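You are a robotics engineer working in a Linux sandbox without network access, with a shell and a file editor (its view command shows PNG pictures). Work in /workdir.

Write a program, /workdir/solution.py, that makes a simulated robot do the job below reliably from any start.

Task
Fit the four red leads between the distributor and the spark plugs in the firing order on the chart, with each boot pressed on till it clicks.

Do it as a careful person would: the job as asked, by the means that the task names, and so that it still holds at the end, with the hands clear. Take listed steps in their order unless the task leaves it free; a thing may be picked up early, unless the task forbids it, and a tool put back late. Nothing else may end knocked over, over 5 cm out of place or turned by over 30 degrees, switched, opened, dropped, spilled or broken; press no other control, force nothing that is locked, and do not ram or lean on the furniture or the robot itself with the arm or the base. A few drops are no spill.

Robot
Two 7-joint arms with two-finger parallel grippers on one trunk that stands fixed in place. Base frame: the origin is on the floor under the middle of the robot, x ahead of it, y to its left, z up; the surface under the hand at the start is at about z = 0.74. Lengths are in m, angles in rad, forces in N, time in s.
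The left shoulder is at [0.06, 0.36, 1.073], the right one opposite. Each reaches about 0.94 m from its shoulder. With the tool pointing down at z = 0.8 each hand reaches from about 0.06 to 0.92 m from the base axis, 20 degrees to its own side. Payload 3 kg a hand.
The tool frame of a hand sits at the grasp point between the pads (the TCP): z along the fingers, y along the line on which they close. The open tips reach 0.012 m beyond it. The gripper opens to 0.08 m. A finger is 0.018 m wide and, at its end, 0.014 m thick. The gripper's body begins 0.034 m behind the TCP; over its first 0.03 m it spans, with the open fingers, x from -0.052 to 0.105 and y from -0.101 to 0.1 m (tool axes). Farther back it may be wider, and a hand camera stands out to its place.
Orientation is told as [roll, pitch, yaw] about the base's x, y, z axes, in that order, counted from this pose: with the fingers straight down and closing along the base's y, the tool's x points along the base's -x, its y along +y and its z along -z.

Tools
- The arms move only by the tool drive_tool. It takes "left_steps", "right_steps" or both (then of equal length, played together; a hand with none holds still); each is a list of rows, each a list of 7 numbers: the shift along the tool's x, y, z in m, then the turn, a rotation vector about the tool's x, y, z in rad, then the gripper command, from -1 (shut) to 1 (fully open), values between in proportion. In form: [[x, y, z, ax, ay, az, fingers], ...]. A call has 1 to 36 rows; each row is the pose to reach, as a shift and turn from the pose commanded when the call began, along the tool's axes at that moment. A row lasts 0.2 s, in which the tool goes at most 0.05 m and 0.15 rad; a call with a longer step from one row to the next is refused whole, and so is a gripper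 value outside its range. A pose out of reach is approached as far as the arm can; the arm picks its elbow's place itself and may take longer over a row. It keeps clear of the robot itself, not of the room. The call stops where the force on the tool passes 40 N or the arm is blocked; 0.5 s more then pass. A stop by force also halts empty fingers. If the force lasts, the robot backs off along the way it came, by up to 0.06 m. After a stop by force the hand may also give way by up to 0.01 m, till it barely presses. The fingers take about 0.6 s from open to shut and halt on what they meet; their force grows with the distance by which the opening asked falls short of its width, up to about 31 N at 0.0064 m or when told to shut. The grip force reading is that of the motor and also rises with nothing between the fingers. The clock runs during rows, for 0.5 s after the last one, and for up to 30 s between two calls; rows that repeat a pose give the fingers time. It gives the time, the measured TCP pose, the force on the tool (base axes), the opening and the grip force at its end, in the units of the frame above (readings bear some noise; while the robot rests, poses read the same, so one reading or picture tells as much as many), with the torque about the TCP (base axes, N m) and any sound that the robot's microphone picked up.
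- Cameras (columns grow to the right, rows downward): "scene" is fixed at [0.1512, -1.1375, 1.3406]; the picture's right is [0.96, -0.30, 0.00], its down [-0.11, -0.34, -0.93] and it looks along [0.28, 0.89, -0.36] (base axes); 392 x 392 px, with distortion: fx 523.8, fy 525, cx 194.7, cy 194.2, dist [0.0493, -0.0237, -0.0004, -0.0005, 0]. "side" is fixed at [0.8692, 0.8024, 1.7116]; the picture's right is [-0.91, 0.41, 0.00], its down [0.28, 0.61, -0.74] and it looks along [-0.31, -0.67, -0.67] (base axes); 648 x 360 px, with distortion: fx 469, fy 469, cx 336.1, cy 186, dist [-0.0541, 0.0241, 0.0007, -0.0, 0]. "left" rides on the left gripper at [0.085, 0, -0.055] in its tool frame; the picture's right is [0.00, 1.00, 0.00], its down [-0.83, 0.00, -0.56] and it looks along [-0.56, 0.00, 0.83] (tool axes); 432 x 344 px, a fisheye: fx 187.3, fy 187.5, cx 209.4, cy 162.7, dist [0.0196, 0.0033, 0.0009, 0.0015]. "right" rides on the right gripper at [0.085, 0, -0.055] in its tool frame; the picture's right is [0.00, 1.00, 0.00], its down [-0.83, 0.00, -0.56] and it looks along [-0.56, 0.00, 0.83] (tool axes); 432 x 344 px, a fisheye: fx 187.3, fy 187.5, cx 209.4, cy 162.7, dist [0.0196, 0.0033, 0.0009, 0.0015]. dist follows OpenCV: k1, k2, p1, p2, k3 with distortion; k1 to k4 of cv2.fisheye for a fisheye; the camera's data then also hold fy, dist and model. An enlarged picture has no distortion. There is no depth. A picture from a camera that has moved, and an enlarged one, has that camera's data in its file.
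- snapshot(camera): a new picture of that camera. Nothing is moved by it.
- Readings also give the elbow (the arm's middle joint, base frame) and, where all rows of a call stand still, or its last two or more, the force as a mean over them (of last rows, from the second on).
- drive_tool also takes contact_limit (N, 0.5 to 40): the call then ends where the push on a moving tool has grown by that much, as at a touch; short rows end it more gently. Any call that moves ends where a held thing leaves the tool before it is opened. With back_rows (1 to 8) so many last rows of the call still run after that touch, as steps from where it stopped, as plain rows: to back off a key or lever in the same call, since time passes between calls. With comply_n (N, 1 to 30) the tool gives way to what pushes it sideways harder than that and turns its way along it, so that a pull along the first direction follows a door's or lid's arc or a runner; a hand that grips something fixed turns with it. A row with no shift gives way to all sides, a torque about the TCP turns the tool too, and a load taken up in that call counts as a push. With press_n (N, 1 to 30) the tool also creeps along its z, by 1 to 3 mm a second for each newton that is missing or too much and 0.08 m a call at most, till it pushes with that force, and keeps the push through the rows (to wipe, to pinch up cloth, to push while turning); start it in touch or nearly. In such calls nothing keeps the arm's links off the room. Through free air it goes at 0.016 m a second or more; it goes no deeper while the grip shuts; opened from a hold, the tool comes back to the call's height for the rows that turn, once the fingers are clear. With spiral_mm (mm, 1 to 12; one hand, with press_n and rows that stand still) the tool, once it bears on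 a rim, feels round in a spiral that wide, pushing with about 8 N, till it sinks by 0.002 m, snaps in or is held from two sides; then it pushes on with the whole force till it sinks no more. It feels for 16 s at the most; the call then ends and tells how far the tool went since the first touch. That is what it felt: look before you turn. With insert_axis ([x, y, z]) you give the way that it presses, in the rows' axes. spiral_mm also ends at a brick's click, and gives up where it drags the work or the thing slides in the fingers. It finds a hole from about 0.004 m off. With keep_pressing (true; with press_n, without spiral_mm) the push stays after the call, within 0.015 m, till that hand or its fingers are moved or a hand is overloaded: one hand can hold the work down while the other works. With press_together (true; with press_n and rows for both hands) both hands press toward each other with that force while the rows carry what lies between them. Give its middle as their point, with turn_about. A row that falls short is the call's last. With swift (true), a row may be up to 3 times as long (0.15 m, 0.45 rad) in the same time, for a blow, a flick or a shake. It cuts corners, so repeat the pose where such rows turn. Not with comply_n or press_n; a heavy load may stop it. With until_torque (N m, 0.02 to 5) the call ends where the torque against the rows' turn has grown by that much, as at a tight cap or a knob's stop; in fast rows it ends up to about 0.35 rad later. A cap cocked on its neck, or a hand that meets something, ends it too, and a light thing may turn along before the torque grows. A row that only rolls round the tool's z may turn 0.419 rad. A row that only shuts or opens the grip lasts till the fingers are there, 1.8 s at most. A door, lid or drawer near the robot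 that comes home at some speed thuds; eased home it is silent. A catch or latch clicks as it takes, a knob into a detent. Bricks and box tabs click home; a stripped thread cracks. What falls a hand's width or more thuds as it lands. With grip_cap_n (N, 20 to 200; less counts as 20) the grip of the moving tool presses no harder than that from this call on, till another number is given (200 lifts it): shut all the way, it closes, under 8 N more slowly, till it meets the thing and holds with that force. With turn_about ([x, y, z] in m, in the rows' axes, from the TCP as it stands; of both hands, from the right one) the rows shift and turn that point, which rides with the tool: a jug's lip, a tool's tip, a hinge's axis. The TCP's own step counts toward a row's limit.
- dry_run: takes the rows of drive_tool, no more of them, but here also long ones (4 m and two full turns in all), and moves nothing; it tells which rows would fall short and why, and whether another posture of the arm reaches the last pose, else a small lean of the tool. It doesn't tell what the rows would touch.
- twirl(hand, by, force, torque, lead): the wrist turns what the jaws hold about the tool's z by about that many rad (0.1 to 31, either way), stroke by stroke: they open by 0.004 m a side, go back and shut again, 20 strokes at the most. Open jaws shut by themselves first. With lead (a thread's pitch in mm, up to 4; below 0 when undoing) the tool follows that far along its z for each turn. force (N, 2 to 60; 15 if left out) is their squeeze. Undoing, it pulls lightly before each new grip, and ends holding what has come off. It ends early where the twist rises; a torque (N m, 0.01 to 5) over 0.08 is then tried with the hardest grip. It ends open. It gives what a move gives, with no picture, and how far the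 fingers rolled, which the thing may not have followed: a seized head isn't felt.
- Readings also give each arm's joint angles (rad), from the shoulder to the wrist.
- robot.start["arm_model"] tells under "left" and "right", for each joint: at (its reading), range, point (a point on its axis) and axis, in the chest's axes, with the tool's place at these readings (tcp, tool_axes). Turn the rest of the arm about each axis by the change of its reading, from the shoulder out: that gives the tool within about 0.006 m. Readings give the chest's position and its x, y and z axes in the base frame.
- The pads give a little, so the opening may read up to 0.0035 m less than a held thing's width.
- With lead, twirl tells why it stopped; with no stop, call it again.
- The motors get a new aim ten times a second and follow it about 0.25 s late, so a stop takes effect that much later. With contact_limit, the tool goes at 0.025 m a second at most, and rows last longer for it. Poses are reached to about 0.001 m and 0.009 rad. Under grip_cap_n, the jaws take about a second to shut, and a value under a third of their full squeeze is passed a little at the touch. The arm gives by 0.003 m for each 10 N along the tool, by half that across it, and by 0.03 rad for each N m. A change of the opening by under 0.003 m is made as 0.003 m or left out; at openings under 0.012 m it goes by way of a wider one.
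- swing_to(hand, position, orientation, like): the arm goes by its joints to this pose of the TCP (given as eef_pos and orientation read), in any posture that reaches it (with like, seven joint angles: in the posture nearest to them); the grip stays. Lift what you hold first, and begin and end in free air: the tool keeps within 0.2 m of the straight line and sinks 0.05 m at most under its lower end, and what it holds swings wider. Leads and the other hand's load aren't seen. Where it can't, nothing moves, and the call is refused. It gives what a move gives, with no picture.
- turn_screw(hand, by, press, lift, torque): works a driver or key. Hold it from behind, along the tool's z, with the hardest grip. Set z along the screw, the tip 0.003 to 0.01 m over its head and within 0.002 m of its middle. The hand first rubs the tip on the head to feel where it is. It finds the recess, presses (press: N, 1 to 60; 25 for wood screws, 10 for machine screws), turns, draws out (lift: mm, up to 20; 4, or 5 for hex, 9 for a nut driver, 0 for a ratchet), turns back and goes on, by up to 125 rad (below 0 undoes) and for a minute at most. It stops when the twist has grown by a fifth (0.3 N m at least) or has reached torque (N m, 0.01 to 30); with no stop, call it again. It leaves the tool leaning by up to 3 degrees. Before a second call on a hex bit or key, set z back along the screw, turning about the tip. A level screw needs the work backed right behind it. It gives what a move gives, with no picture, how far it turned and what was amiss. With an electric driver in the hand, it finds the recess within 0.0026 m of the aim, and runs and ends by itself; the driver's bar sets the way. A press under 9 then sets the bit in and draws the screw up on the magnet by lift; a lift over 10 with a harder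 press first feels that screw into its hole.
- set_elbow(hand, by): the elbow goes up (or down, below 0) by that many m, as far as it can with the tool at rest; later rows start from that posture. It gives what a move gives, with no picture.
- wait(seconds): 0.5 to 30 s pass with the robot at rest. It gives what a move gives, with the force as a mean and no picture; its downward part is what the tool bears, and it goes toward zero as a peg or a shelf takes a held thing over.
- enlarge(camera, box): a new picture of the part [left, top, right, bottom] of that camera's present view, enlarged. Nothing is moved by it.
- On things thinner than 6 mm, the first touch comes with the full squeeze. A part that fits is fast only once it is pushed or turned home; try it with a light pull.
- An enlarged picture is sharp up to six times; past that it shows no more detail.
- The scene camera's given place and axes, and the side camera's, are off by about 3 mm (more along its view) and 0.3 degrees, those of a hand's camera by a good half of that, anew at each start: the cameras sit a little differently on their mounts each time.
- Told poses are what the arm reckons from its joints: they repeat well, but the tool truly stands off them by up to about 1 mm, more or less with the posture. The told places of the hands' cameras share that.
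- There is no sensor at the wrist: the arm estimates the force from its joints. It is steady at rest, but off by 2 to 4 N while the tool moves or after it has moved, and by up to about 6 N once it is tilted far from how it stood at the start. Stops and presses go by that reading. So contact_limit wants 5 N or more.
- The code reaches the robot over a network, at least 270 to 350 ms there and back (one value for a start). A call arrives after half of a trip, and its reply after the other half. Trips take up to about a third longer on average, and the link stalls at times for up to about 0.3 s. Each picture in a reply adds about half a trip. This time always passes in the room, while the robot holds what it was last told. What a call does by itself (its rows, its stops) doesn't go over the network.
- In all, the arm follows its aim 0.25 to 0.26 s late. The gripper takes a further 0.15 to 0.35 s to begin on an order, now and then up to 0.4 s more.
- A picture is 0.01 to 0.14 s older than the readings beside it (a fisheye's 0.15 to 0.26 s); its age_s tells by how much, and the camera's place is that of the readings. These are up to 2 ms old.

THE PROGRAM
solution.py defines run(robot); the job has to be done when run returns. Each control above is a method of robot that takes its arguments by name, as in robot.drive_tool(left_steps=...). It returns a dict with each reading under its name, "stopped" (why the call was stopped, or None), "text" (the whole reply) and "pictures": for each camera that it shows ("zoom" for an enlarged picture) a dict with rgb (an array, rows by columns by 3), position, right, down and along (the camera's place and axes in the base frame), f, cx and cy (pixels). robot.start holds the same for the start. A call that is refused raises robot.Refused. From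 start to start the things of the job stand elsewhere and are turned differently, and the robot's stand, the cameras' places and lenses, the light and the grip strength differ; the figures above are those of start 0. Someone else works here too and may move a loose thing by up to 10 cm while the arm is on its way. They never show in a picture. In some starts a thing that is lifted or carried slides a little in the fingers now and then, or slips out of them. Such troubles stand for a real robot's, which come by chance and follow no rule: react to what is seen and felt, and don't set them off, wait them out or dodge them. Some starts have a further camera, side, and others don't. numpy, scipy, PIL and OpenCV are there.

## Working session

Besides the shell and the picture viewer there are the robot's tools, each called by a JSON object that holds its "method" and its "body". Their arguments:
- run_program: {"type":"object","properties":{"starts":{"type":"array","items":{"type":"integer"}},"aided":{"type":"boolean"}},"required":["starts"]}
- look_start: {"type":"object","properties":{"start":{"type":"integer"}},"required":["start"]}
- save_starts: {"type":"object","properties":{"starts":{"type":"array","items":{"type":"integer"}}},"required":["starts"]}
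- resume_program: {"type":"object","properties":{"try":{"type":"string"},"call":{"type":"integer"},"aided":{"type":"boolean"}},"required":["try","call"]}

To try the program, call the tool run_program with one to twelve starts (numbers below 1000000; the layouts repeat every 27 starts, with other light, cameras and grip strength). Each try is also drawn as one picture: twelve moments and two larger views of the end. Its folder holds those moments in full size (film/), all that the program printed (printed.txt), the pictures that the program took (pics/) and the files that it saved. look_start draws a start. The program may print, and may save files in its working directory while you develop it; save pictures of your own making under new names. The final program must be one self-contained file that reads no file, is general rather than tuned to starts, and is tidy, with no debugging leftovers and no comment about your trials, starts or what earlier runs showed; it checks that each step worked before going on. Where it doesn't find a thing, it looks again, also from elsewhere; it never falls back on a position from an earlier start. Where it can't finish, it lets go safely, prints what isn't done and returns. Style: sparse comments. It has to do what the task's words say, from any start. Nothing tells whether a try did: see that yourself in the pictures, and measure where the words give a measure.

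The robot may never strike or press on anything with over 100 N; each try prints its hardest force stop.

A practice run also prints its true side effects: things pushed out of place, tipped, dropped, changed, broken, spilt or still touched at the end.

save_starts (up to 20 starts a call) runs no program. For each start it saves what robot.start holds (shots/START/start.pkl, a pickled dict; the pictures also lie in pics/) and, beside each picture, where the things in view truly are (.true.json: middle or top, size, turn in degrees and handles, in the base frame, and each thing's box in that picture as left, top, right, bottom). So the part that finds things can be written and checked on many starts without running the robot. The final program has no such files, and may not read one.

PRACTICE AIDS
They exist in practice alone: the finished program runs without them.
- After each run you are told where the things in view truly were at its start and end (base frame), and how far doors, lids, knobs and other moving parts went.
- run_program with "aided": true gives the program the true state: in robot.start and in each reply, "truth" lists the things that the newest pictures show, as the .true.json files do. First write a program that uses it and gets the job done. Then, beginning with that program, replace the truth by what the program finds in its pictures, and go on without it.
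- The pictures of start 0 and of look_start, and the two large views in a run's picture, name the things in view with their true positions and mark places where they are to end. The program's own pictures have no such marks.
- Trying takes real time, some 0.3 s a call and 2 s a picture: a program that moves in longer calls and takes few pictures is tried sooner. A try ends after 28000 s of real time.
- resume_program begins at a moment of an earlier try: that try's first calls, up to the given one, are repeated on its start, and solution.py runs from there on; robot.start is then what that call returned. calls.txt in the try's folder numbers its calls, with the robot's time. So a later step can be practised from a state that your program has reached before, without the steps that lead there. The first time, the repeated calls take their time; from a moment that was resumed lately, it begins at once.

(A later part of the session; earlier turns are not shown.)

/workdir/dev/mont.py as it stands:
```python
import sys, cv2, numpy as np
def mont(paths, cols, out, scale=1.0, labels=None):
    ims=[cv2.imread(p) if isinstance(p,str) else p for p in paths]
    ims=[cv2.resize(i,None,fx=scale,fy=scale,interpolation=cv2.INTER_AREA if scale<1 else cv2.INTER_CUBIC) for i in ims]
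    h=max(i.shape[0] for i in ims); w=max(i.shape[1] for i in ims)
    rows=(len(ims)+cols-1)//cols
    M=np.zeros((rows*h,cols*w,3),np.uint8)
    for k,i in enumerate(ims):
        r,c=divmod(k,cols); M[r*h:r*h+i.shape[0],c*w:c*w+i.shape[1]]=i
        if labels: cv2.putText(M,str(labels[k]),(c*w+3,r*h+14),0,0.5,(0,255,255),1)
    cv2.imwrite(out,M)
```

View /workdir/dev/m1.png

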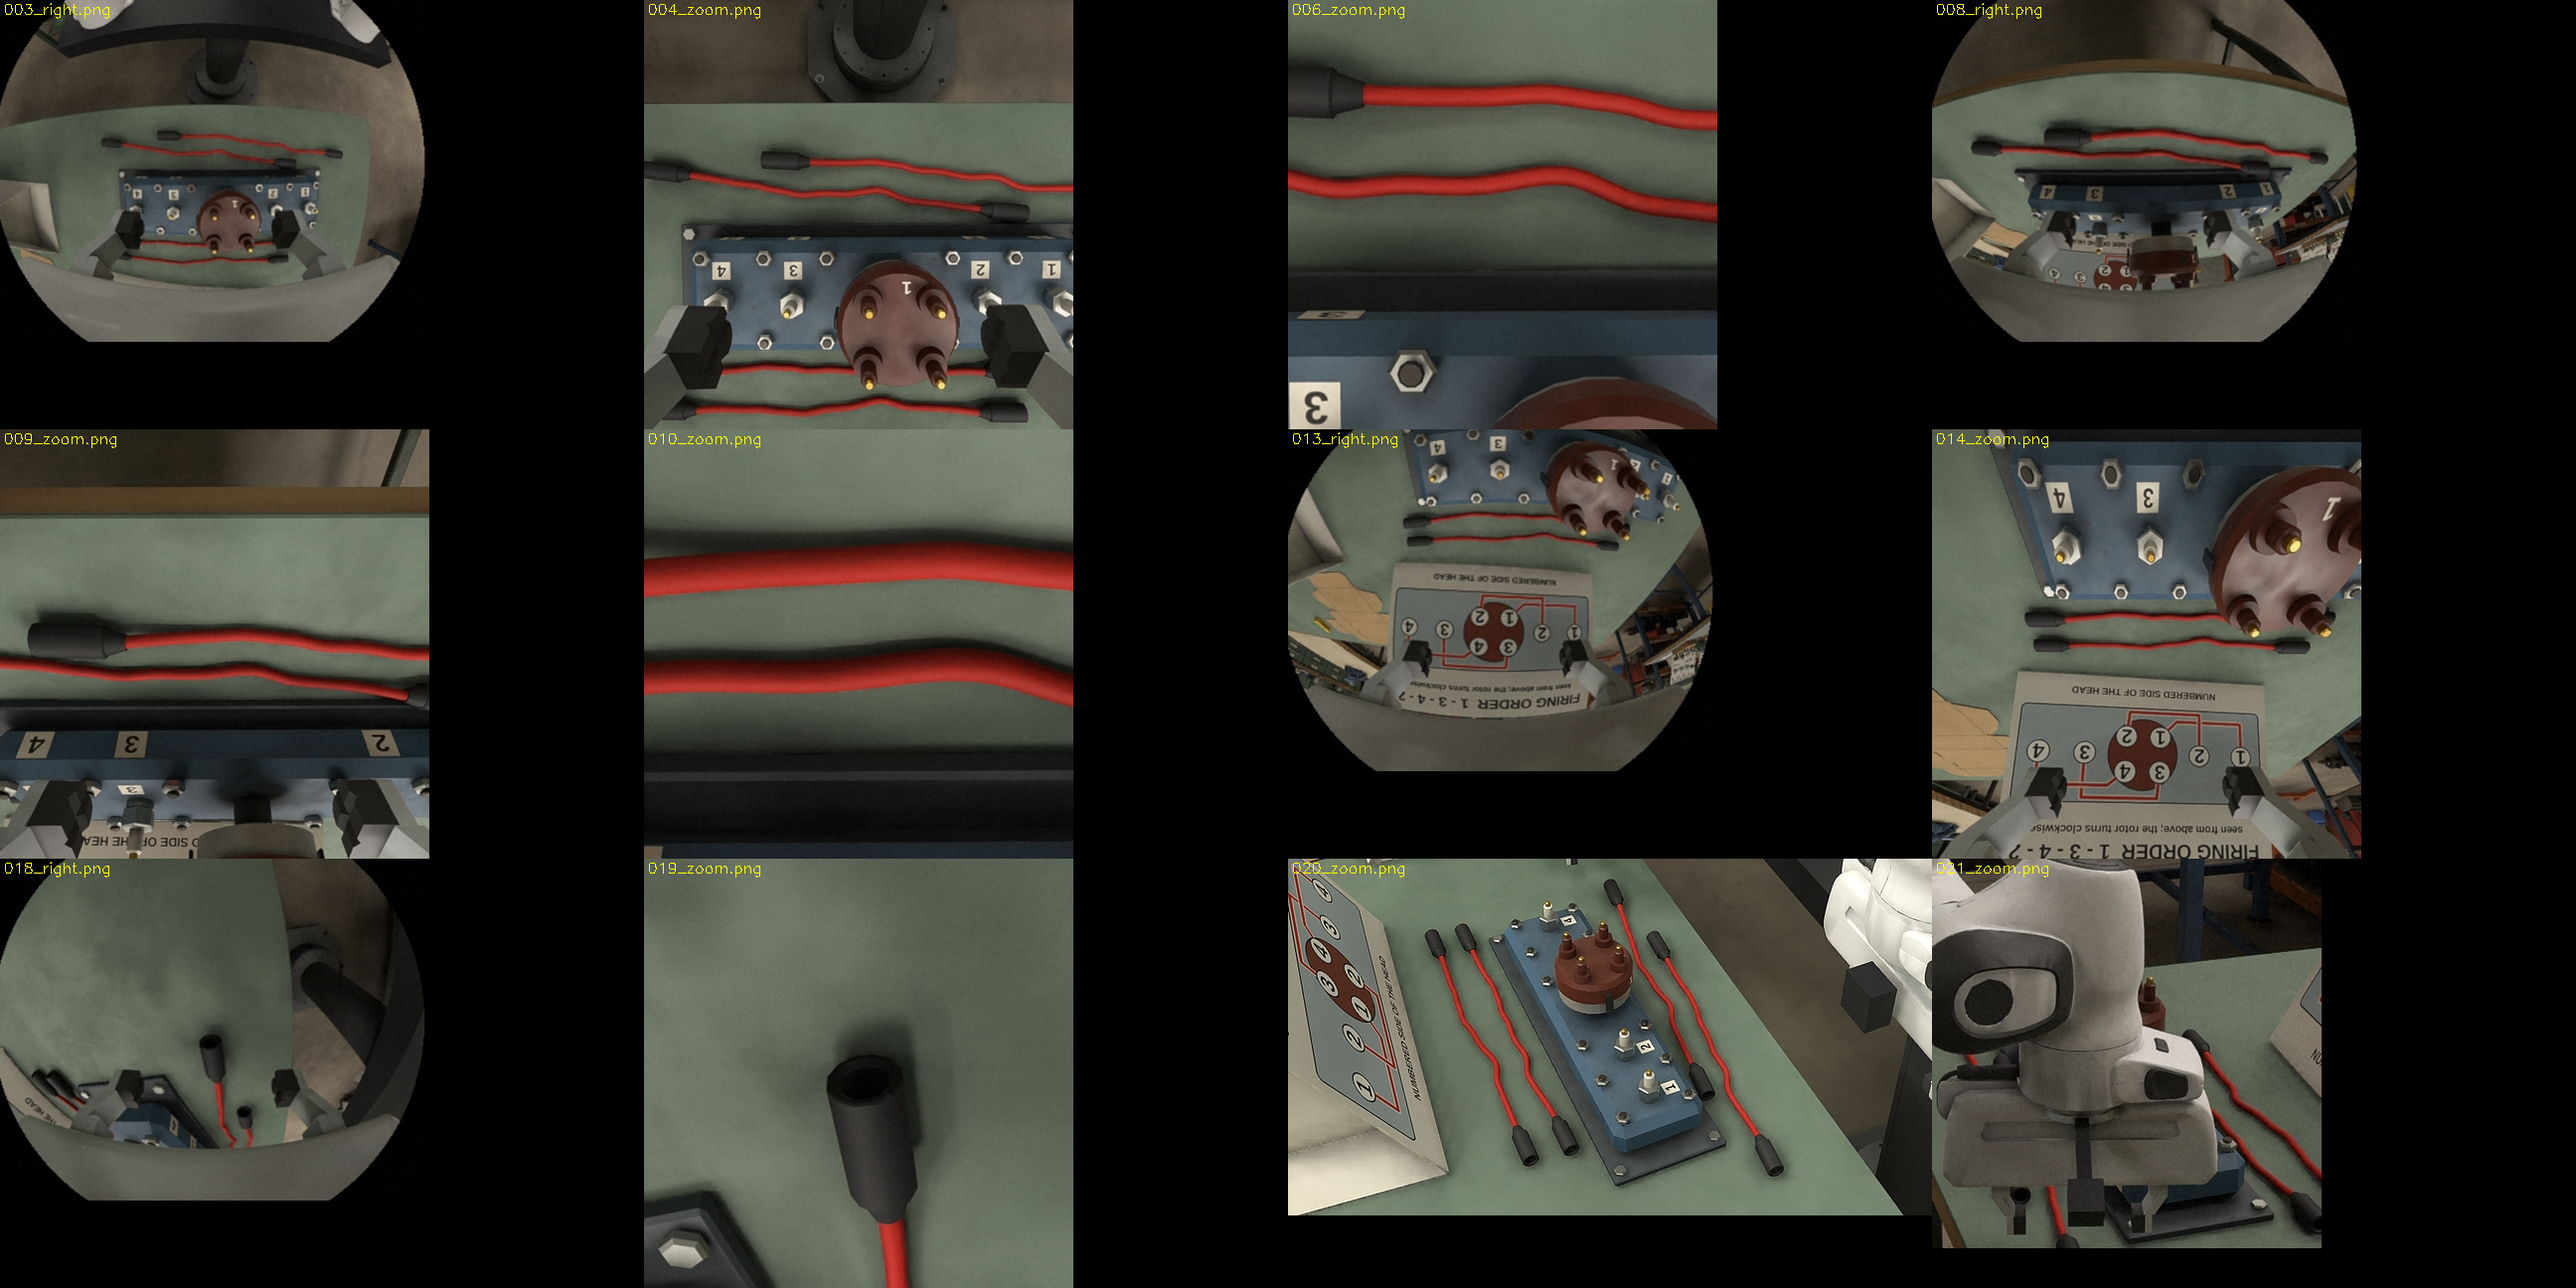

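```bash
cd /workdir; cat > dev/geo.py <<'E'
import numpy as np, cv2, json
def load(path):
    c=json.load(open(path[:-4]+'.json')); c['rgb']=cv2.imread(path)[:,:,::-1].copy()
    for k in('position','right','down','along'): c[k]=np.array(c[k])
    return c
def axes(c): return np.array([c['right'],c['down'],c['along']])
def proj(c,P):
    q=(np.asarray(P,float)-c['position'])@axes(c).T
    x,y,z=q[...,0],q[...,1],q[...,2]; m=c.get('model'); fy=c.get('fy',c['f'])
    if m=='fisheye':
        r=np.hypot(x,y)+1e-12; t=np.arctan2(r,z); k=c['dist']; t2=t*t
        s=t*(1+t2*(k[0]+t2*(k[1]+t2*(k[2]+t2*k[3]))))/r; a,b=x*s,y*s
    else:
        a,b=x/z,y/z
        if m=='radial':
            k1,k2,p1,p2,k3=c['dist']; r2=a*a+b*b; s=1+r2*(k1+r2*(k2+r2*k3))
            a,b=a*s+2*p1*a*b+p2*(r2+2*a*a),b*s+p1*(r2+2*b*b)+2*p2*a*b
    return np.stack([c['f']*a+c['cx'],fy*b+c['cy']],-1)
def ray(c,uv):
    uv=np.asarray(uv,float); a=(uv[...,0]-c['cx'])/c['f']; b=(uv[...,1]-c['cy'])/c.get('fy',c['f']); m=c.get('model')
    if m=='fisheye':
        rd=np.hypot(a,b)+1e-12; t=rd.copy(); k=c['dist']
        for _ in range(8):
            t2=t*t; t=rd/(1+t2*(k[0]+t2*(k[1]+t2*(k[2]+t2*k[3]))))
        d=np.stack([a/rd*np.sin(t),b/rd*np.sin(t),np.cos(t)],-1)
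    else:
        if m=='radial':
            k1,k2,p1,p2,k3=c['dist']; x,y=a.copy(),b.copy()
            for _ in range(8):
                r2=x*x+y*y; s=1+r2*(k1+r2*(k2+r2*k3))
                x,y=(a-2*p1*x*y-p2*(r2+2*x*x))/s,(b-p1*(r2+2*y*y)-2*p2*x*y)/s
            a,b=x,y
        d=np.stack([a,b,np.ones_like(a)],-1)
    d=d@axes(c); return d/np.linalg.norm(d,axis=-1,keepdims=True)
def tri(obs):
    A=np.zeros((3,3)); b=np.zeros(3)
    for c,uv in obs:
        d=ray(c,uv); M=np.eye(3)-np.outer(d,d); A+=M; b+=M@c['position']
    P=np.linalg.solve(A,b)
    return P,[np.round(proj(c,P)-uv,1) for c,uv in obs]
def onz(c,uv,z):
    d=ray(c,uv); return c['position']+d*((z-c['position'][2])/d[...,2])[...,None]
E
python3 - <<'E'
import sys; sys.path.insert(0,'dev')
from geo import *
p='runs/003_start0/pics/'
a,b,c=load(p+'004_zoom.png'),load(p+'014_zoom.png'),load(p+'020_zoom.png')
def gold(c):
    h=cv2.cvtColor(c['rgb'],cv2.COLOR_RGB2HSV); m=((h[...,0]>12)&(h[...,0]<32)&(h[...,1]>100)&(h[...,2]>130)).astype(np.uint8)
    n,l,s,ce=cv2.connectedComponentsWithStats(m); return [(np.round(ce[i],1).tolist(),int(s[i,4])) for i in range(1,n) if s[i,4]>4]
for x in(a,b,c): print(gold(x))
E
```

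```text
[([226.4, 316.4], 52), ([299.4, 316.3], 55), ([142.8, 316.3], 24), ([226.4, 387.6], 52), ([298.5, 387.2], 51)]
[([364.1, 116.1], 76), ([368.4, 119.4], 8), ([128.2, 129.8], 44), ([219.9, 129.6], 44), ([324.0, 204.5], 42), ([396.1, 204.8], 62), ([33.4, 311.8], 4317)]
[([332.2, 88.8], 8), ([294.5, 99.5], 8), ([337.0, 173.0], 6), ([362.4, 214.4], 9)]
```

View /workdir/runs/003_start0/film.png

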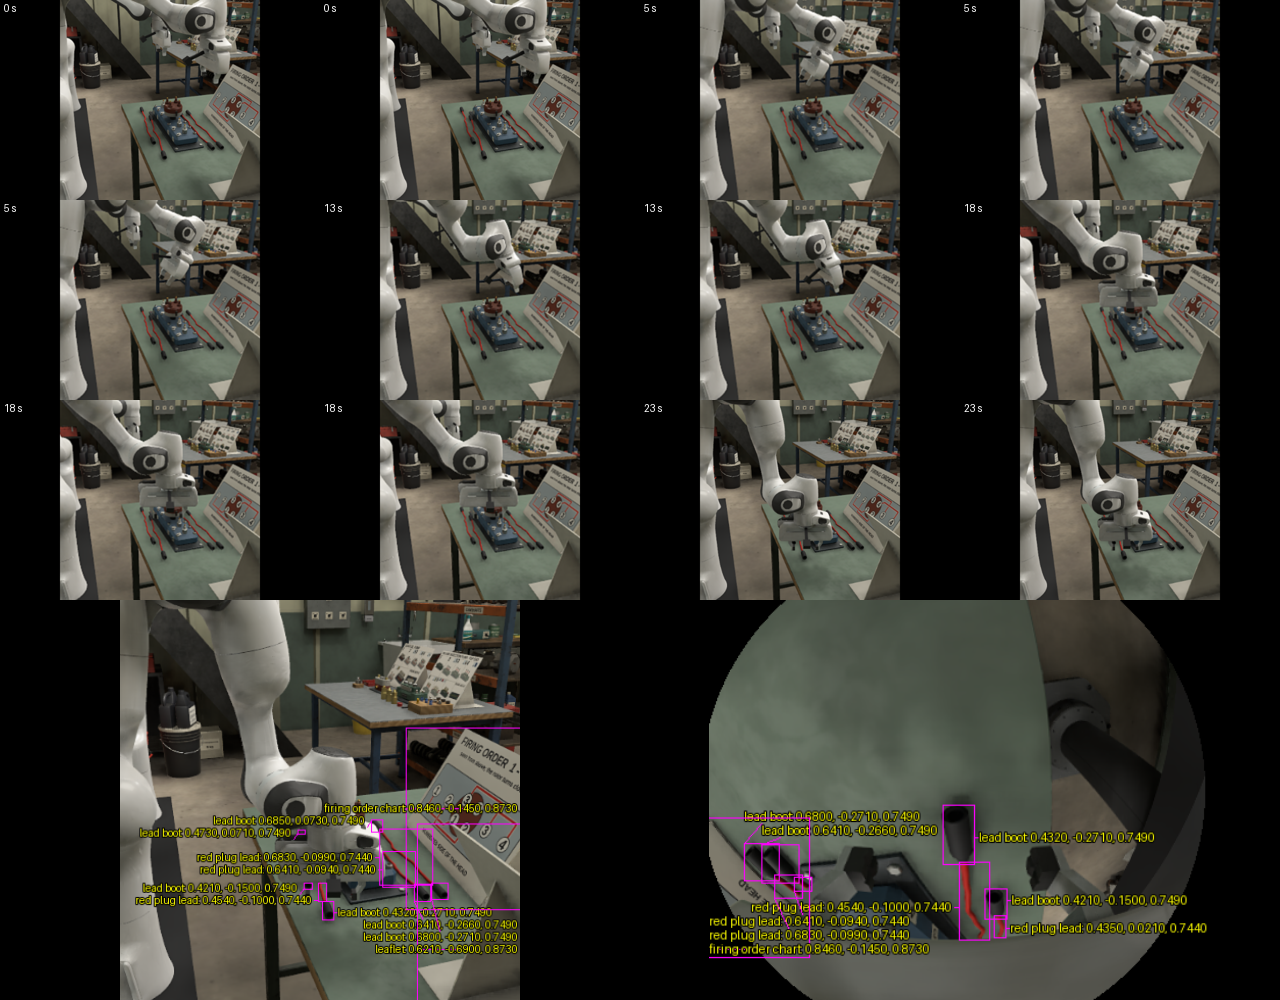

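```bash
cd /workdir; python3 - <<'E'
import sys; sys.path.insert(0,'dev')
from geo import *
np.set_printoptions(precision=4,suppress=True)
p='runs/003_start0/pics/'
a,b,c=load(p+'004_zoom.png'),load(p+'014_zoom.png'),load(p+'020_zoom.png')
print('t2',tri([(a,[226.4,316.4]),(b,[364.1,116.1])]))
print('t4',tri([(a,[226.4,387.6]),(b,[324,204.5])]))
print('t3',tri([(a,[298.5,387.2]),(b,[396.1,204.8])]))
print('p3',tri([(a,[142.8,316.3]),(b,[219.9,129.6])]))
for z in (0.82,0.83,0.84): print(z,onz(b,[128.2,129.8],z),onz(b,[219.9,129.6],z),onz(c,[337,173],z),onz(c,[362.4,214.4],z))
cv2.imwrite('dev/m1.png',cv2.resize(cv2.imread(p+'020_zoom.png'),None,fx=2.5,fy=2.5,interpolation=cv2.INTER_CUBIC))
E
```

```text
t2 (array([ 0.531 , -0.0725,  0.8898]), [array([0.3, 1.2]), array([ 0.2, -2. ])])
t4 (array([ 0.5753, -0.0727,  0.89  ]), [array([-0. ,  1.7]), array([ 0.4, -1.6])])
t3 (array([ 0.575 , -0.0288,  0.8907]), [array([0.2, 1.9]), array([ 0.6, -1.8])])
p3 (array([ 0.5545, -0.1364,  0.8255]), [array([0.4, 1.3]), array([-0.4, -1.7])])
0.82 [ 0.5572 -0.2051  0.82  ] [ 0.5571 -0.136   0.82  ] [0.5468 0.0263 0.82  ] [0.5462 0.0921 0.82  ]
0.83 [ 0.5543 -0.2016  0.83  ] [ 0.5542 -0.1362  0.83  ] [0.5504 0.035  0.83  ] [0.5498 0.1001 0.83  ]
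0.84 [ 0.5514 -0.1982  0.84  ] [ 0.5513 -0.1365  0.84  ] [0.554  0.0437 0.84  ] [0.5535 0.108  0.84  ]
```

View /workdir/dev/m1.png

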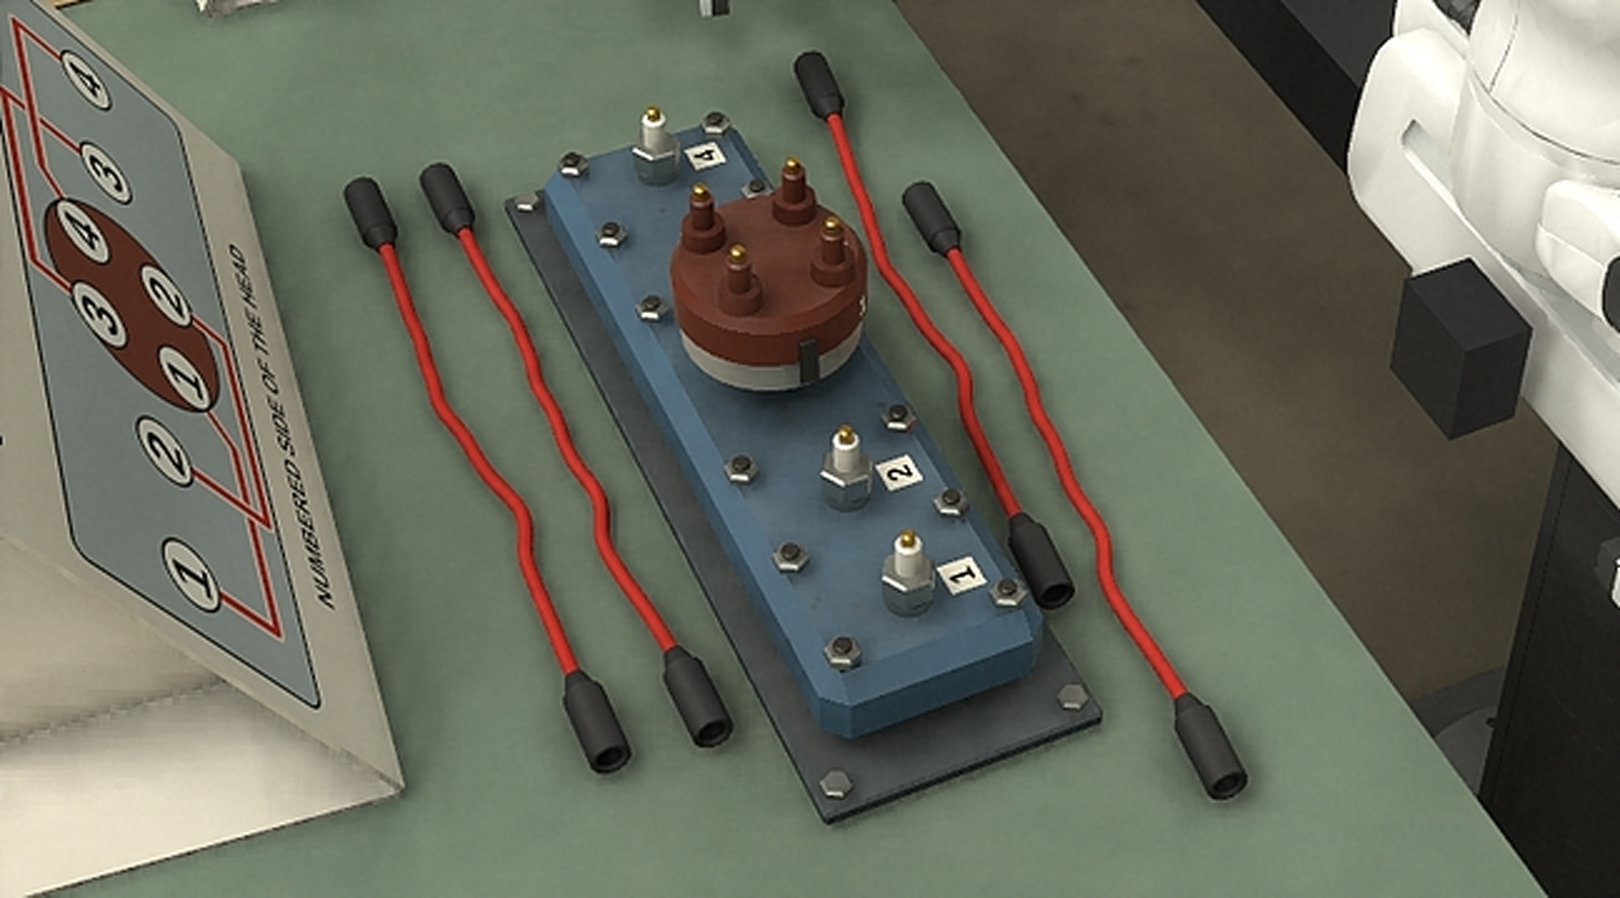

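```bash
cd /workdir; cat > dev/lib0.py <<'E'
import numpy as np, cv2, pickle, json
from scipy.spatial.transform import Rotation as Rot
np.set_printoptions(precision=4,suppress=True,linewidth=200)
R0=np.diag([-1.,1.,-1.]); DOWN=np.array([0,0,-1.])
def unit(v): v=np.asarray(v,float); return v/np.linalg.norm(v)
def Rm(rpy): return Rot.from_euler('xyz',rpy).as_matrix()@R0
def rpy(R): return Rot.from_matrix(R@R0).as_euler('xyz')
def frame(a,f,th):
    a=unit(a); f=unit(f-a*np.dot(a,f)); z=np.sin(th)*a+np.cos(th)*f; x=np.cos(th)*a-np.sin(th)*f
    return np.column_stack([x,np.cross(z,x),z])
def proj(c,P):
    q=(np.asarray(P,float)-c['position'])@np.array([c['right'],c['down'],c['along']]).T
    x,y,z=q[...,0],q[...,1],q[...,2]; m=c.get('model'); fy=c.get('fy',c['f'])
    if m=='fisheye':
        r=np.hypot(x,y)+1e-12; t=np.arctan2(r,z); k=c['dist']; t2=t*t
        s=t*(1+t2*(k[0]+t2*(k[1]+t2*(k[2]+t2*k[3]))))/r; a,b=x*s,y*s
    else: a,b=x/z,y/z
    return np.stack([c['f']*a+c['cx'],fy*b+c['cy']],-1)
def zoom(robot,cam,P,rad):
    c=robot.snapshot(camera=cam)['pictures'][cam]
    u,v=proj(c,P); r=c['f']*rad/np.linalg.norm(np.array(P)-c['position']); H,W=c['rgb'].shape[:2]
    box=[int(max(0,u-r)),int(max(0,v-r)),int(min(W,u+r)),int(min(H,v+r))]
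    return robot.enlarge(camera=cam,box=box)
def brief(r,side):
    extra=[l for l in r['text'].split('\n') if not l.startswith(('left_','right_','chest','t:','left joints','right joints'))]
    print(r['t'],side,np.array(r[side+'_eef_pos']),np.array(r[side+'_orientation']),'F',r[side+'_force'],'T',r[side+'_ft_torque'],'gap',r[side+'_finger_gap'],r[side+'_gripper_force'],'q',r[side+'_joint angles'],r['stopped'],extra)
class Arm:
    def __init__(s,robot,side):
        s.robot=robot; s.side=side; s.sync(robot.start); s.g=1. if robot.start[side+'_finger_gap']>0.07 else -1.
    def sync(s,r): s.p=np.array(r[s.side+'_eef_pos']); s.R=Rm(r[s.side+'_orientation'])
    def go(s,p=None,R=None,g=None,v=0.04,**kw):
        p=s.p if p is None else np.array(p,float); R=s.R if R is None else R; g=s.g if g is None else g
        d=s.R.T@(p-s.p); w=Rot.from_matrix(s.R.T@R).as_rotvec()
        n=max(1,int(np.ceil(max(np.linalg.norm(d)/v,np.linalg.norm(w)/0.12))))
        rows=[[*(d*k/n),*(w*k/n),g] for k in range(1,n+1)]; rows+= [rows[-1]]
        r=s.robot.drive_tool(**{s.side+'_steps':rows},**kw)
        s.p,s.R,s.g=p,R,g
        if r['stopped'] or kw: s.sync(r)
        brief(r,s.side)
        return r
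def boots(r): return [t for t in r.get('truth',[]) if t['name']=='lead boot']
E
cat > dev/e1.py <<'E'
def run(robot):
    L=Arm(robot,'left'); R=Arm(robot,'right')
    b=np.array([0.432,-0.271,0.749]); a=unit([-0.12,-1,0]); th=np.radians(20)
    Rg=frame(a,DOWN,th); g=b+a*(-0.002)+[0,0,0.005]
    R.go([0.43,-0.27,0.95],Rg,g=0)
    R.go(g-0.04*Rg[:,2])
    zoom(robot,'right',b,0.03)
    R.go(g,v=0.01)
    R.go(g=-1)
    zoom(robot,'right',b,0.03)
    R.go(g+[0,0,0.1])
    zoom(robot,'scene',g+[0,0.1,0.05],0.25)
    R.go(g+[0,0,0.25])
    zoom(robot,'scene',g+[0,0.1,0.15],0.25)
    L.go([0.45,0.15,1.0],Rm([-1.0,0,0]))
    Ri=frame(DOWN,np.array([1,0.35,0]),th)
    R.go([0.45,-0.2,1.0],Ri)
    zoom(robot,'scene',R.p,0.25)
    zoom(robot,'side',R.p,0.25)
    zoom(robot,'left',R.p,0.15)
    r=zoom(robot,'right',R.p,0.04); print(boots(r))
E
cat dev/lib0.py dev/e1.py > solution.py
cat > dev/show.py <<'E'
import sys,glob,os; sys.path.insert(0,'/workdir/dev')
from mont import *
run=sorted(glob.glob('/workdir/runs/*'))[-1] if len(sys.argv)<2 or sys.argv[1]=='-' else glob.glob(f'/workdir/runs/{sys.argv[1]}*')[0]
pat=sys.argv[2] if len(sys.argv)>2 else 'zoom'
f=[x for x in sorted(glob.glob(run+'/pics/*.png')) if '000_' not in x and (pat=='all' or pat in x)]
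if len(sys.argv)>3: a,b=sys.argv[3].split(':'); f=f[int(a or 0):int(b) if b else None]
ims=[cv2.imread(x) for x in f]; ims=[cv2.resize(i,None,fx=432/max(i.shape),fy=432/max(i.shape),interpolation=cv2.INTER_AREA) for i in ims]
mont(ims,4,'/workdir/dev/m1.png',1,[x.split('/')[-1] for x in f]); print(run,len(f))
E
```

```text
(no output)
```

{"method": "run_program", "body": {"starts": [0], "aided": true}}

```text
start 0: the program ran to its end; ended at 30 s after 24 calls; force stops 0; side effects: ht boot2b is still touched; picture: runs/004_start0/film.png
truly, at the start (base frame, m): red plug lead middle [0.435, 0.021, 0.744]; lead boot middle [0.454, 0.192, 0.749], turned -8.0 degrees; lead boot middle [0.421, -0.15, 0.749], turned -105.0 degrees; red plug lead middle [0.454, -0.1, 0.744]; lead boot middle [0.473, 0.071, 0.749], turned 24.0 degrees; lead boot middle [0.432, -0.271, 0.749], turned 149.0 degrees; red plug lead middle [0.641, -0.094, 0.744]; lead boot middle [0.641, 0.078, 0.749], turned -5.0 degrees; lead boot middle [0.641, -0.266, 0.749], turned -8.0 degrees; red plug lead middle [0.683, -0.099, 0.744]; lead boot middle [0.685, 0.073, 0.749], turned -6.0 degrees; lead boot middle [0.68, -0.271, 0.749], turned -176.0 degrees; firing order chart middle [0.846, -0.145, 0.873], turned -95.0 degrees
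truly, at the end (base frame, m): red plug lead middle [0.435, 0.021, 0.744]; lead boot middle [0.454, 0.192, 0.749], turned -8.0 degrees; lead boot middle [0.421, -0.15, 0.749], turned -105.0 degrees; red plug lead middle [0.533, -0.131, 1.026]; lead boot middle [0.61, -0.059, 0.91], turned -109.0 degrees; lead boot middle [0.455, -0.198, 0.998], turned -161.0 degrees; red plug lead middle [0.641, -0.094, 0.744]; lead boot middle [0.641, 0.078, 0.749], turned -5.0 degrees; lead boot middle [0.641, -0.266, 0.749], turned -8.0 degrees; red plug lead middle [0.683, -0.099, 0.744]; lead boot middle [0.685, 0.073, 0.749], turned -6.0 degrees; lead boot middle [0.68, -0.271, 0.749], turned -176.0 degrees; firing order chart middle [0.846, -0.145, 0.873], turned -95.0 degrees
    0.345 1.449] F [0.6, -0.6, -0.4] T [0.14, -0.1, -0.05] gap 0.0399 0.0 q [0.195, -0.223, 0.157, 2.644, -0.347, 0.908, -0.862] None []
5.3 right [ 0.4336 -0.2557  0.7914] [0.001 0.349 1.45 ] F [-0.5, 0.1, 0.0] T [-0.05, -0.1, -0.07] gap 0.0399 0.1 q [0.183, 0.262, 0.127, 2.594, -0.703, 0.555, -0.49] None []
8.4 right [ 0.4322 -0.2692  0.7545] [0.002 0.347 1.451] F [2.1, 0.6, 2.7] T [0.05, 0.02, -0.21] gap 0.0399 0.0 q [0.197, 0.375, 0.059, 2.567, -0.833, 0.475, -0.4] None []
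10.1 right [ 0.4322 -0.2692  0.7545] [0.002 0.347 1.452] F [2.2, 0.4, 1.2] T [0.03, 0.05, -0.21] gap 0.0175 31.1 q [0.197, 0.375, 0.059, 2.567, -0.833, 0.475, -0.4] None []
12.8 right [ 0.4323 -0.2696  0.8543] [0.002 0.349 1.45 ] F [1.1, -1.5, -0.3] T [0.1, 0.0, -0.12] gap 0.0175 30.6 q [0.145, 0.047, 0.168, 2.656, -0.539, 0.665, -0.674] None []
15.7 right [ 0.4318 -0.2693  1.0044] [0.002 0.349 1.45 ] F [1.4, -2.1, -1.9] T [0.08, 0.07, -0.08] gap 0.0175 30.5 q [0.192, -0.323, 0.169, 2.581, -0.295, 1.059, -0.934] None []
19.6 left [0.4498 0.1498 1.0007] [-1.002 -0.002  0.   ] F [-2.0, 0.5, 2.0] T [0.31, -0.13, 0.09] gap 0.0802 0.1 q [0.379, -0.204, -0.168, 2.634, 1.292, 0.991, -0.721] None []
25.6 right [ 0.4501 -0.2006  1.0001] [ 0.002 -1.22   0.337] F [0.7, -1.5, 0.7] T [0.2, 0.02, 0.24] gap 0.0175 30.8 q [-0.604, -1.077, 1.403, 2.897, 2.854, 0.627, -1.838] None []
[{'name': 'lead boot', 'centre': [0.454, 0.192, 0.749], 'size': [0.018, 0.018, 0.048], 'yaw': -8.0, 'tilt': 90, 'foot_top_z': [0.74, 0.758]}, {'name': 'lead boot', 'centre': [0.421, -0.15, 0.749], 'size': [0.018, 0.018, 0.048], 'yaw': -105.0, 'tilt': 90, 'foot_top_z': [0.74, 0.758]}, {'name': 'lead boot', 'centre': [0.61, -0.059, 0.91], 'size': [0.018, 0.018, 0.048], 'yaw': -109.0, 'tilt': 24, 'foot_top_z': [0.884, 0.937]}, {'name': 'lead boot', 'centre': [0.455, -0.198, 0.998], 'size': [0.018, 0.018, 0.048], 'yaw': -161.0, 'tilt': 1, 'foot_top_z': [0.974, 1.022]}, {'name': 'lead boot', 'centre': [0.641, 0.078, 0.749], 'size': [0.018, 0.018, 0.048], 'yaw': -5.0, 'tilt': 90, 'foot_top_z': [0.74, 0.758]}, {'name': 'lead boot', 'centre': [0.641, -0.266, 0.749], 'size': [0.018, 0.018, 0.048], 'yaw': -8.0, 'tilt': 90, 'foot_top_z': [0.74, 0.758]}, {'name': 'lead boot', 'centre': [0.685, 0.073, 0.749], 'size': [0.018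, 0.018, 0.048], 'yaw': -6.0, 'tilt': 90, 'foot_top_z': [0.74, 0.758]}, {'name': 'lead boot', 'centre': [0.68, -0.271, 0.749], 'size': [0.018, 0.018, 0.048], 'yaw': -176.0, 'tilt': 90, 'foot_top_z': [0.74, 0.758]}]
```

```bash
cd /workdir; python3 dev/show.py
```

```text
/workdir/runs/004_start0 8
```

View /workdir/dev/m1.png

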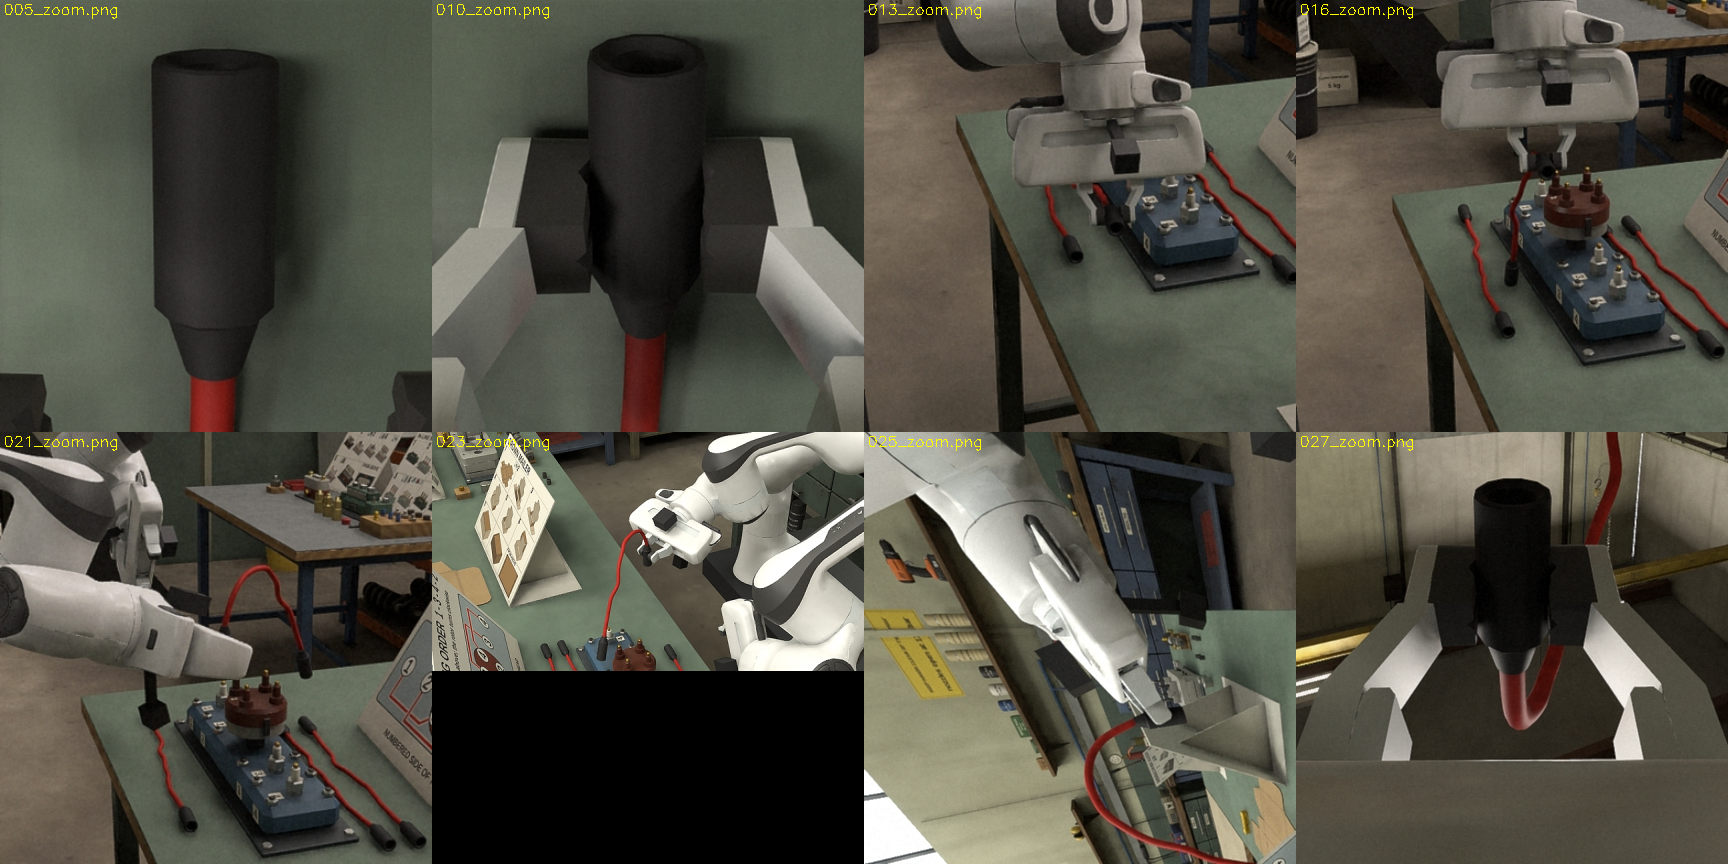

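```bash
cd /workdir; cat > dev/e2.py <<'E'
def held(r,p):
    b=boots(r); 
    if b:
        t=min(b,key=lambda t:np.linalg.norm(np.array(t['centre'])-p)); print('   boot',t['centre'],t['tilt'],t['foot_top_z'], 'rel',np.array(t['centre'])-p)
def run(robot):
    L=Arm(robot,'left'); R=Arm(robot,'right'); R.g=-1
    off=np.array([0.0049,0.0022,-0.002])
    T=np.array([0.5305,-0.0725,0.891])
    R.go(T+[0,0,0.06]-off)
    R.go(T+[0,0,0.030]-off)
    zoom(robot,'left',T+[0,0,0.01],0.04)
    r=zoom(robot,'right',T+[0,0,0.01],0.04); held(r,R.p)
    for k in range(14):
        r=R.go(R.p+[0,0,-0.003]); 
        r2=robot.snapshot(camera='right'); held(r2,np.array(r['right_eef_pos']))
        if r['stopped']: break
    zoom(robot,'left',T+[0,0,0.01],0.04)
    r=zoom(robot,'right',T+[0,0,0.01],0.04)
    R.go(g=-0.2)
    R.go(R.p-0.08*R.R[:,2])
    zoom(robot,'left',T+[0,0,0.01],0.04)
    r=zoom(robot,'right',T+[0,0,0.01],0.04); held(r,T)
    zoom(robot,'scene',T,0.25)
    r=zoom(robot,'side',T,0.25); print(boots(r))
E
cat dev/lib0.py dev/e2.py > solution.py; tail -3 runs/004_start0/calls.txt
```

```text
22 28.4 s enlarge
23 29.0 s snapshot
24 29.5 s enlarge
```

{"method": "resume_program", "body": {"try": "004_start0", "call": 16, "aided": true}}

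```text
start 0: the program ran to its end; ended at 67 s after 48 calls; force stops 0; side effects: none; picture: runs/005_start0/film.png
truly, at the start (base frame, m): red plug lead middle [0.435, 0.021, 0.744]; lead boot middle [0.454, 0.192, 0.749], turned -8.0 degrees; lead boot middle [0.421, -0.15, 0.749], turned -105.0 degrees; red plug lead middle [0.454, -0.1, 0.744]; lead boot middle [0.473, 0.071, 0.749], turned 24.0 degrees; lead boot middle [0.432, -0.271, 0.749], turned 149.0 degrees; red plug lead middle [0.641, -0.094, 0.744]; lead boot middle [0.641, 0.078, 0.749], turned -5.0 degrees; lead boot middle [0.641, -0.266, 0.749], turned -8.0 degrees; red plug lead middle [0.683, -0.099, 0.744]; lead boot middle [0.685, 0.073, 0.749], turned -6.0 degrees; lead boot middle [0.68, -0.271, 0.749], turned -176.0 degrees; firing order chart middle [0.846, -0.145, 0.873], turned -95.0 degrees
truly, at the end (base frame, m): red plug lead middle [0.435, 0.021, 0.744]; lead boot middle [0.454, 0.192, 0.749], turned -8.0 degrees; lead boot middle [0.421, -0.15, 0.749], turned -105.0 degrees; red plug lead middle [0.618, -0.013, 0.923]; lead boot middle [0.702, 0.047, 0.804], turned -123.0 degrees; lead boot middle [0.529, -0.071, 0.9], turned -162.0 degrees; red plug lead middle [0.641, -0.094, 0.744]; lead boot middle [0.641, 0.078, 0.749], turned -5.0 degrees; lead boot middle [0.641, -0.266, 0.749], turned -8.0 degrees; red plug lead middle [0.683, -0.099, 0.744]; lead boot middle [0.685, 0.073, 0.749], turned -6.0 degrees; lead boot middle [0.68, -0.271, 0.749], turned -176.0 degrees; firing order chart middle [0.846, -0.145, 0.873], turned -95.0 degrees
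9, 1.878, 2.424, 2.862, 0.552, -1.084] None ['right hand out of reach, approached as far as the arm can: row 1 (row 1: joint 2, 5 at its end (1 is at the shoulder); short by 0.005 m and 0.017 rad)']
   boot [0.529, -0.071, 0.903] 4 [0.878, 0.927] rel [ 0.0049  0.0019 -0.0016]
54.4 right [ 0.524  -0.0731  0.9036] [-0.018 -1.189  0.33 ] F [0.4, -3.7, 12.9] T [0.16, 0.09, 0.27] gap 0.0175 30.8 q [-0.85, -1.716, 1.88, 2.423, 2.859, 0.548, -1.082] None []
   boot [0.529, -0.071, 0.901] 5 [0.877, 0.926] rel [ 0.005   0.0021 -0.0026]
56.2 right [ 0.524  -0.0729  0.9028] [-0.016 -1.19   0.326] F [0.7, -3.2, 17.1] T [0.19, 0.04, 0.28] gap 0.0175 31.1 q [-0.848, -1.719, 1.881, 2.421, 2.866, 0.546, -1.082] None []
   boot [0.529, -0.071, 0.901] 4 [0.876, 0.925] rel [ 0.005   0.0019 -0.0018]
61.5 right [ 0.5239 -0.0729  0.9024] [-0.017 -1.192  0.328] F [1.4, -0.8, 1.1] T [0.22, 0.13, 0.28] gap 0.0323 0.0 q [-0.846, -1.723, 1.883, 2.423, 2.869, 0.545, -1.082] None []
62.5 right [ 0.505  -0.0786  0.9074] [-0.021 -1.185  0.341] F [1.5, -0.8, 2.8] T [0.1, 0.17, 0.29] gap 0.0323 0.1 q [-0.785, -1.696, 1.888, 2.484, 2.861, 0.55, -1.084] None ["right hand out of reach, approached as far as the arm can: row 1 (row 1: the arm would meet the robot's body; short by 0.017 m and 0.0 rad)"]
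   boot [0.529, -0.071, 0.9] 4 [0.876, 0.925] rel [-0.0015  0.0015  0.009 ]
[{'name': 'lead boot', 'centre': [0.454, 0.192, 0.749], 'size': [0.018, 0.018, 0.048], 'yaw': -8.0, 'tilt': 90, 'foot_top_z': [0.74, 0.758]}, {'name': 'lead boot', 'centre': [0.421, -0.15, 0.749], 'size': [0.018, 0.018, 0.048], 'yaw': -105.0, 'tilt': 90, 'foot_top_z': [0.74, 0.758]}, {'name': 'lead boot', 'centre': [0.702, 0.047, 0.804], 'size': [0.018, 0.018, 0.048], 'yaw': -123.0, 'tilt': 23, 'foot_top_z': [0.778, 0.831]}, {'name': 'lead boot', 'centre': [0.529, -0.071, 0.9], 'size': [0.018, 0.018, 0.048], 'yaw': -162.0, 'tilt': 4, 'foot_top_z': [0.876, 0.925]}, {'name': 'lead boot', 'centre': [0.641, 0.078, 0.749], 'size': [0.018, 0.018, 0.048], 'yaw': -5.0, 'tilt': 90, 'foot_top_z': [0.74, 0.758]}, {'name': 'lead boot', 'centre': [0.641, -0.266, 0.749], 'size': [0.018, 0.018, 0.048], 'yaw': -8.0, 'tilt': 90, 'foot_top_z': [0.74, 0.758]}, {'name': 'lead boot', 'centre': [0.685, 0.073, 0.749], 'size': [0.018, 0.018, 0.048], 'yaw': -6.0, 'tilt': 90, 'foot_top_z': [0.74, 0.758]}, {'name': 'lead boot', 'centre': [0.68, -0.271, 0.749], 'size': [0.018, 0.018, 0.048], 'yaw': -176.0, 'tilt': 90, 'foot_top_z': [0.74, 0.758]}]
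```

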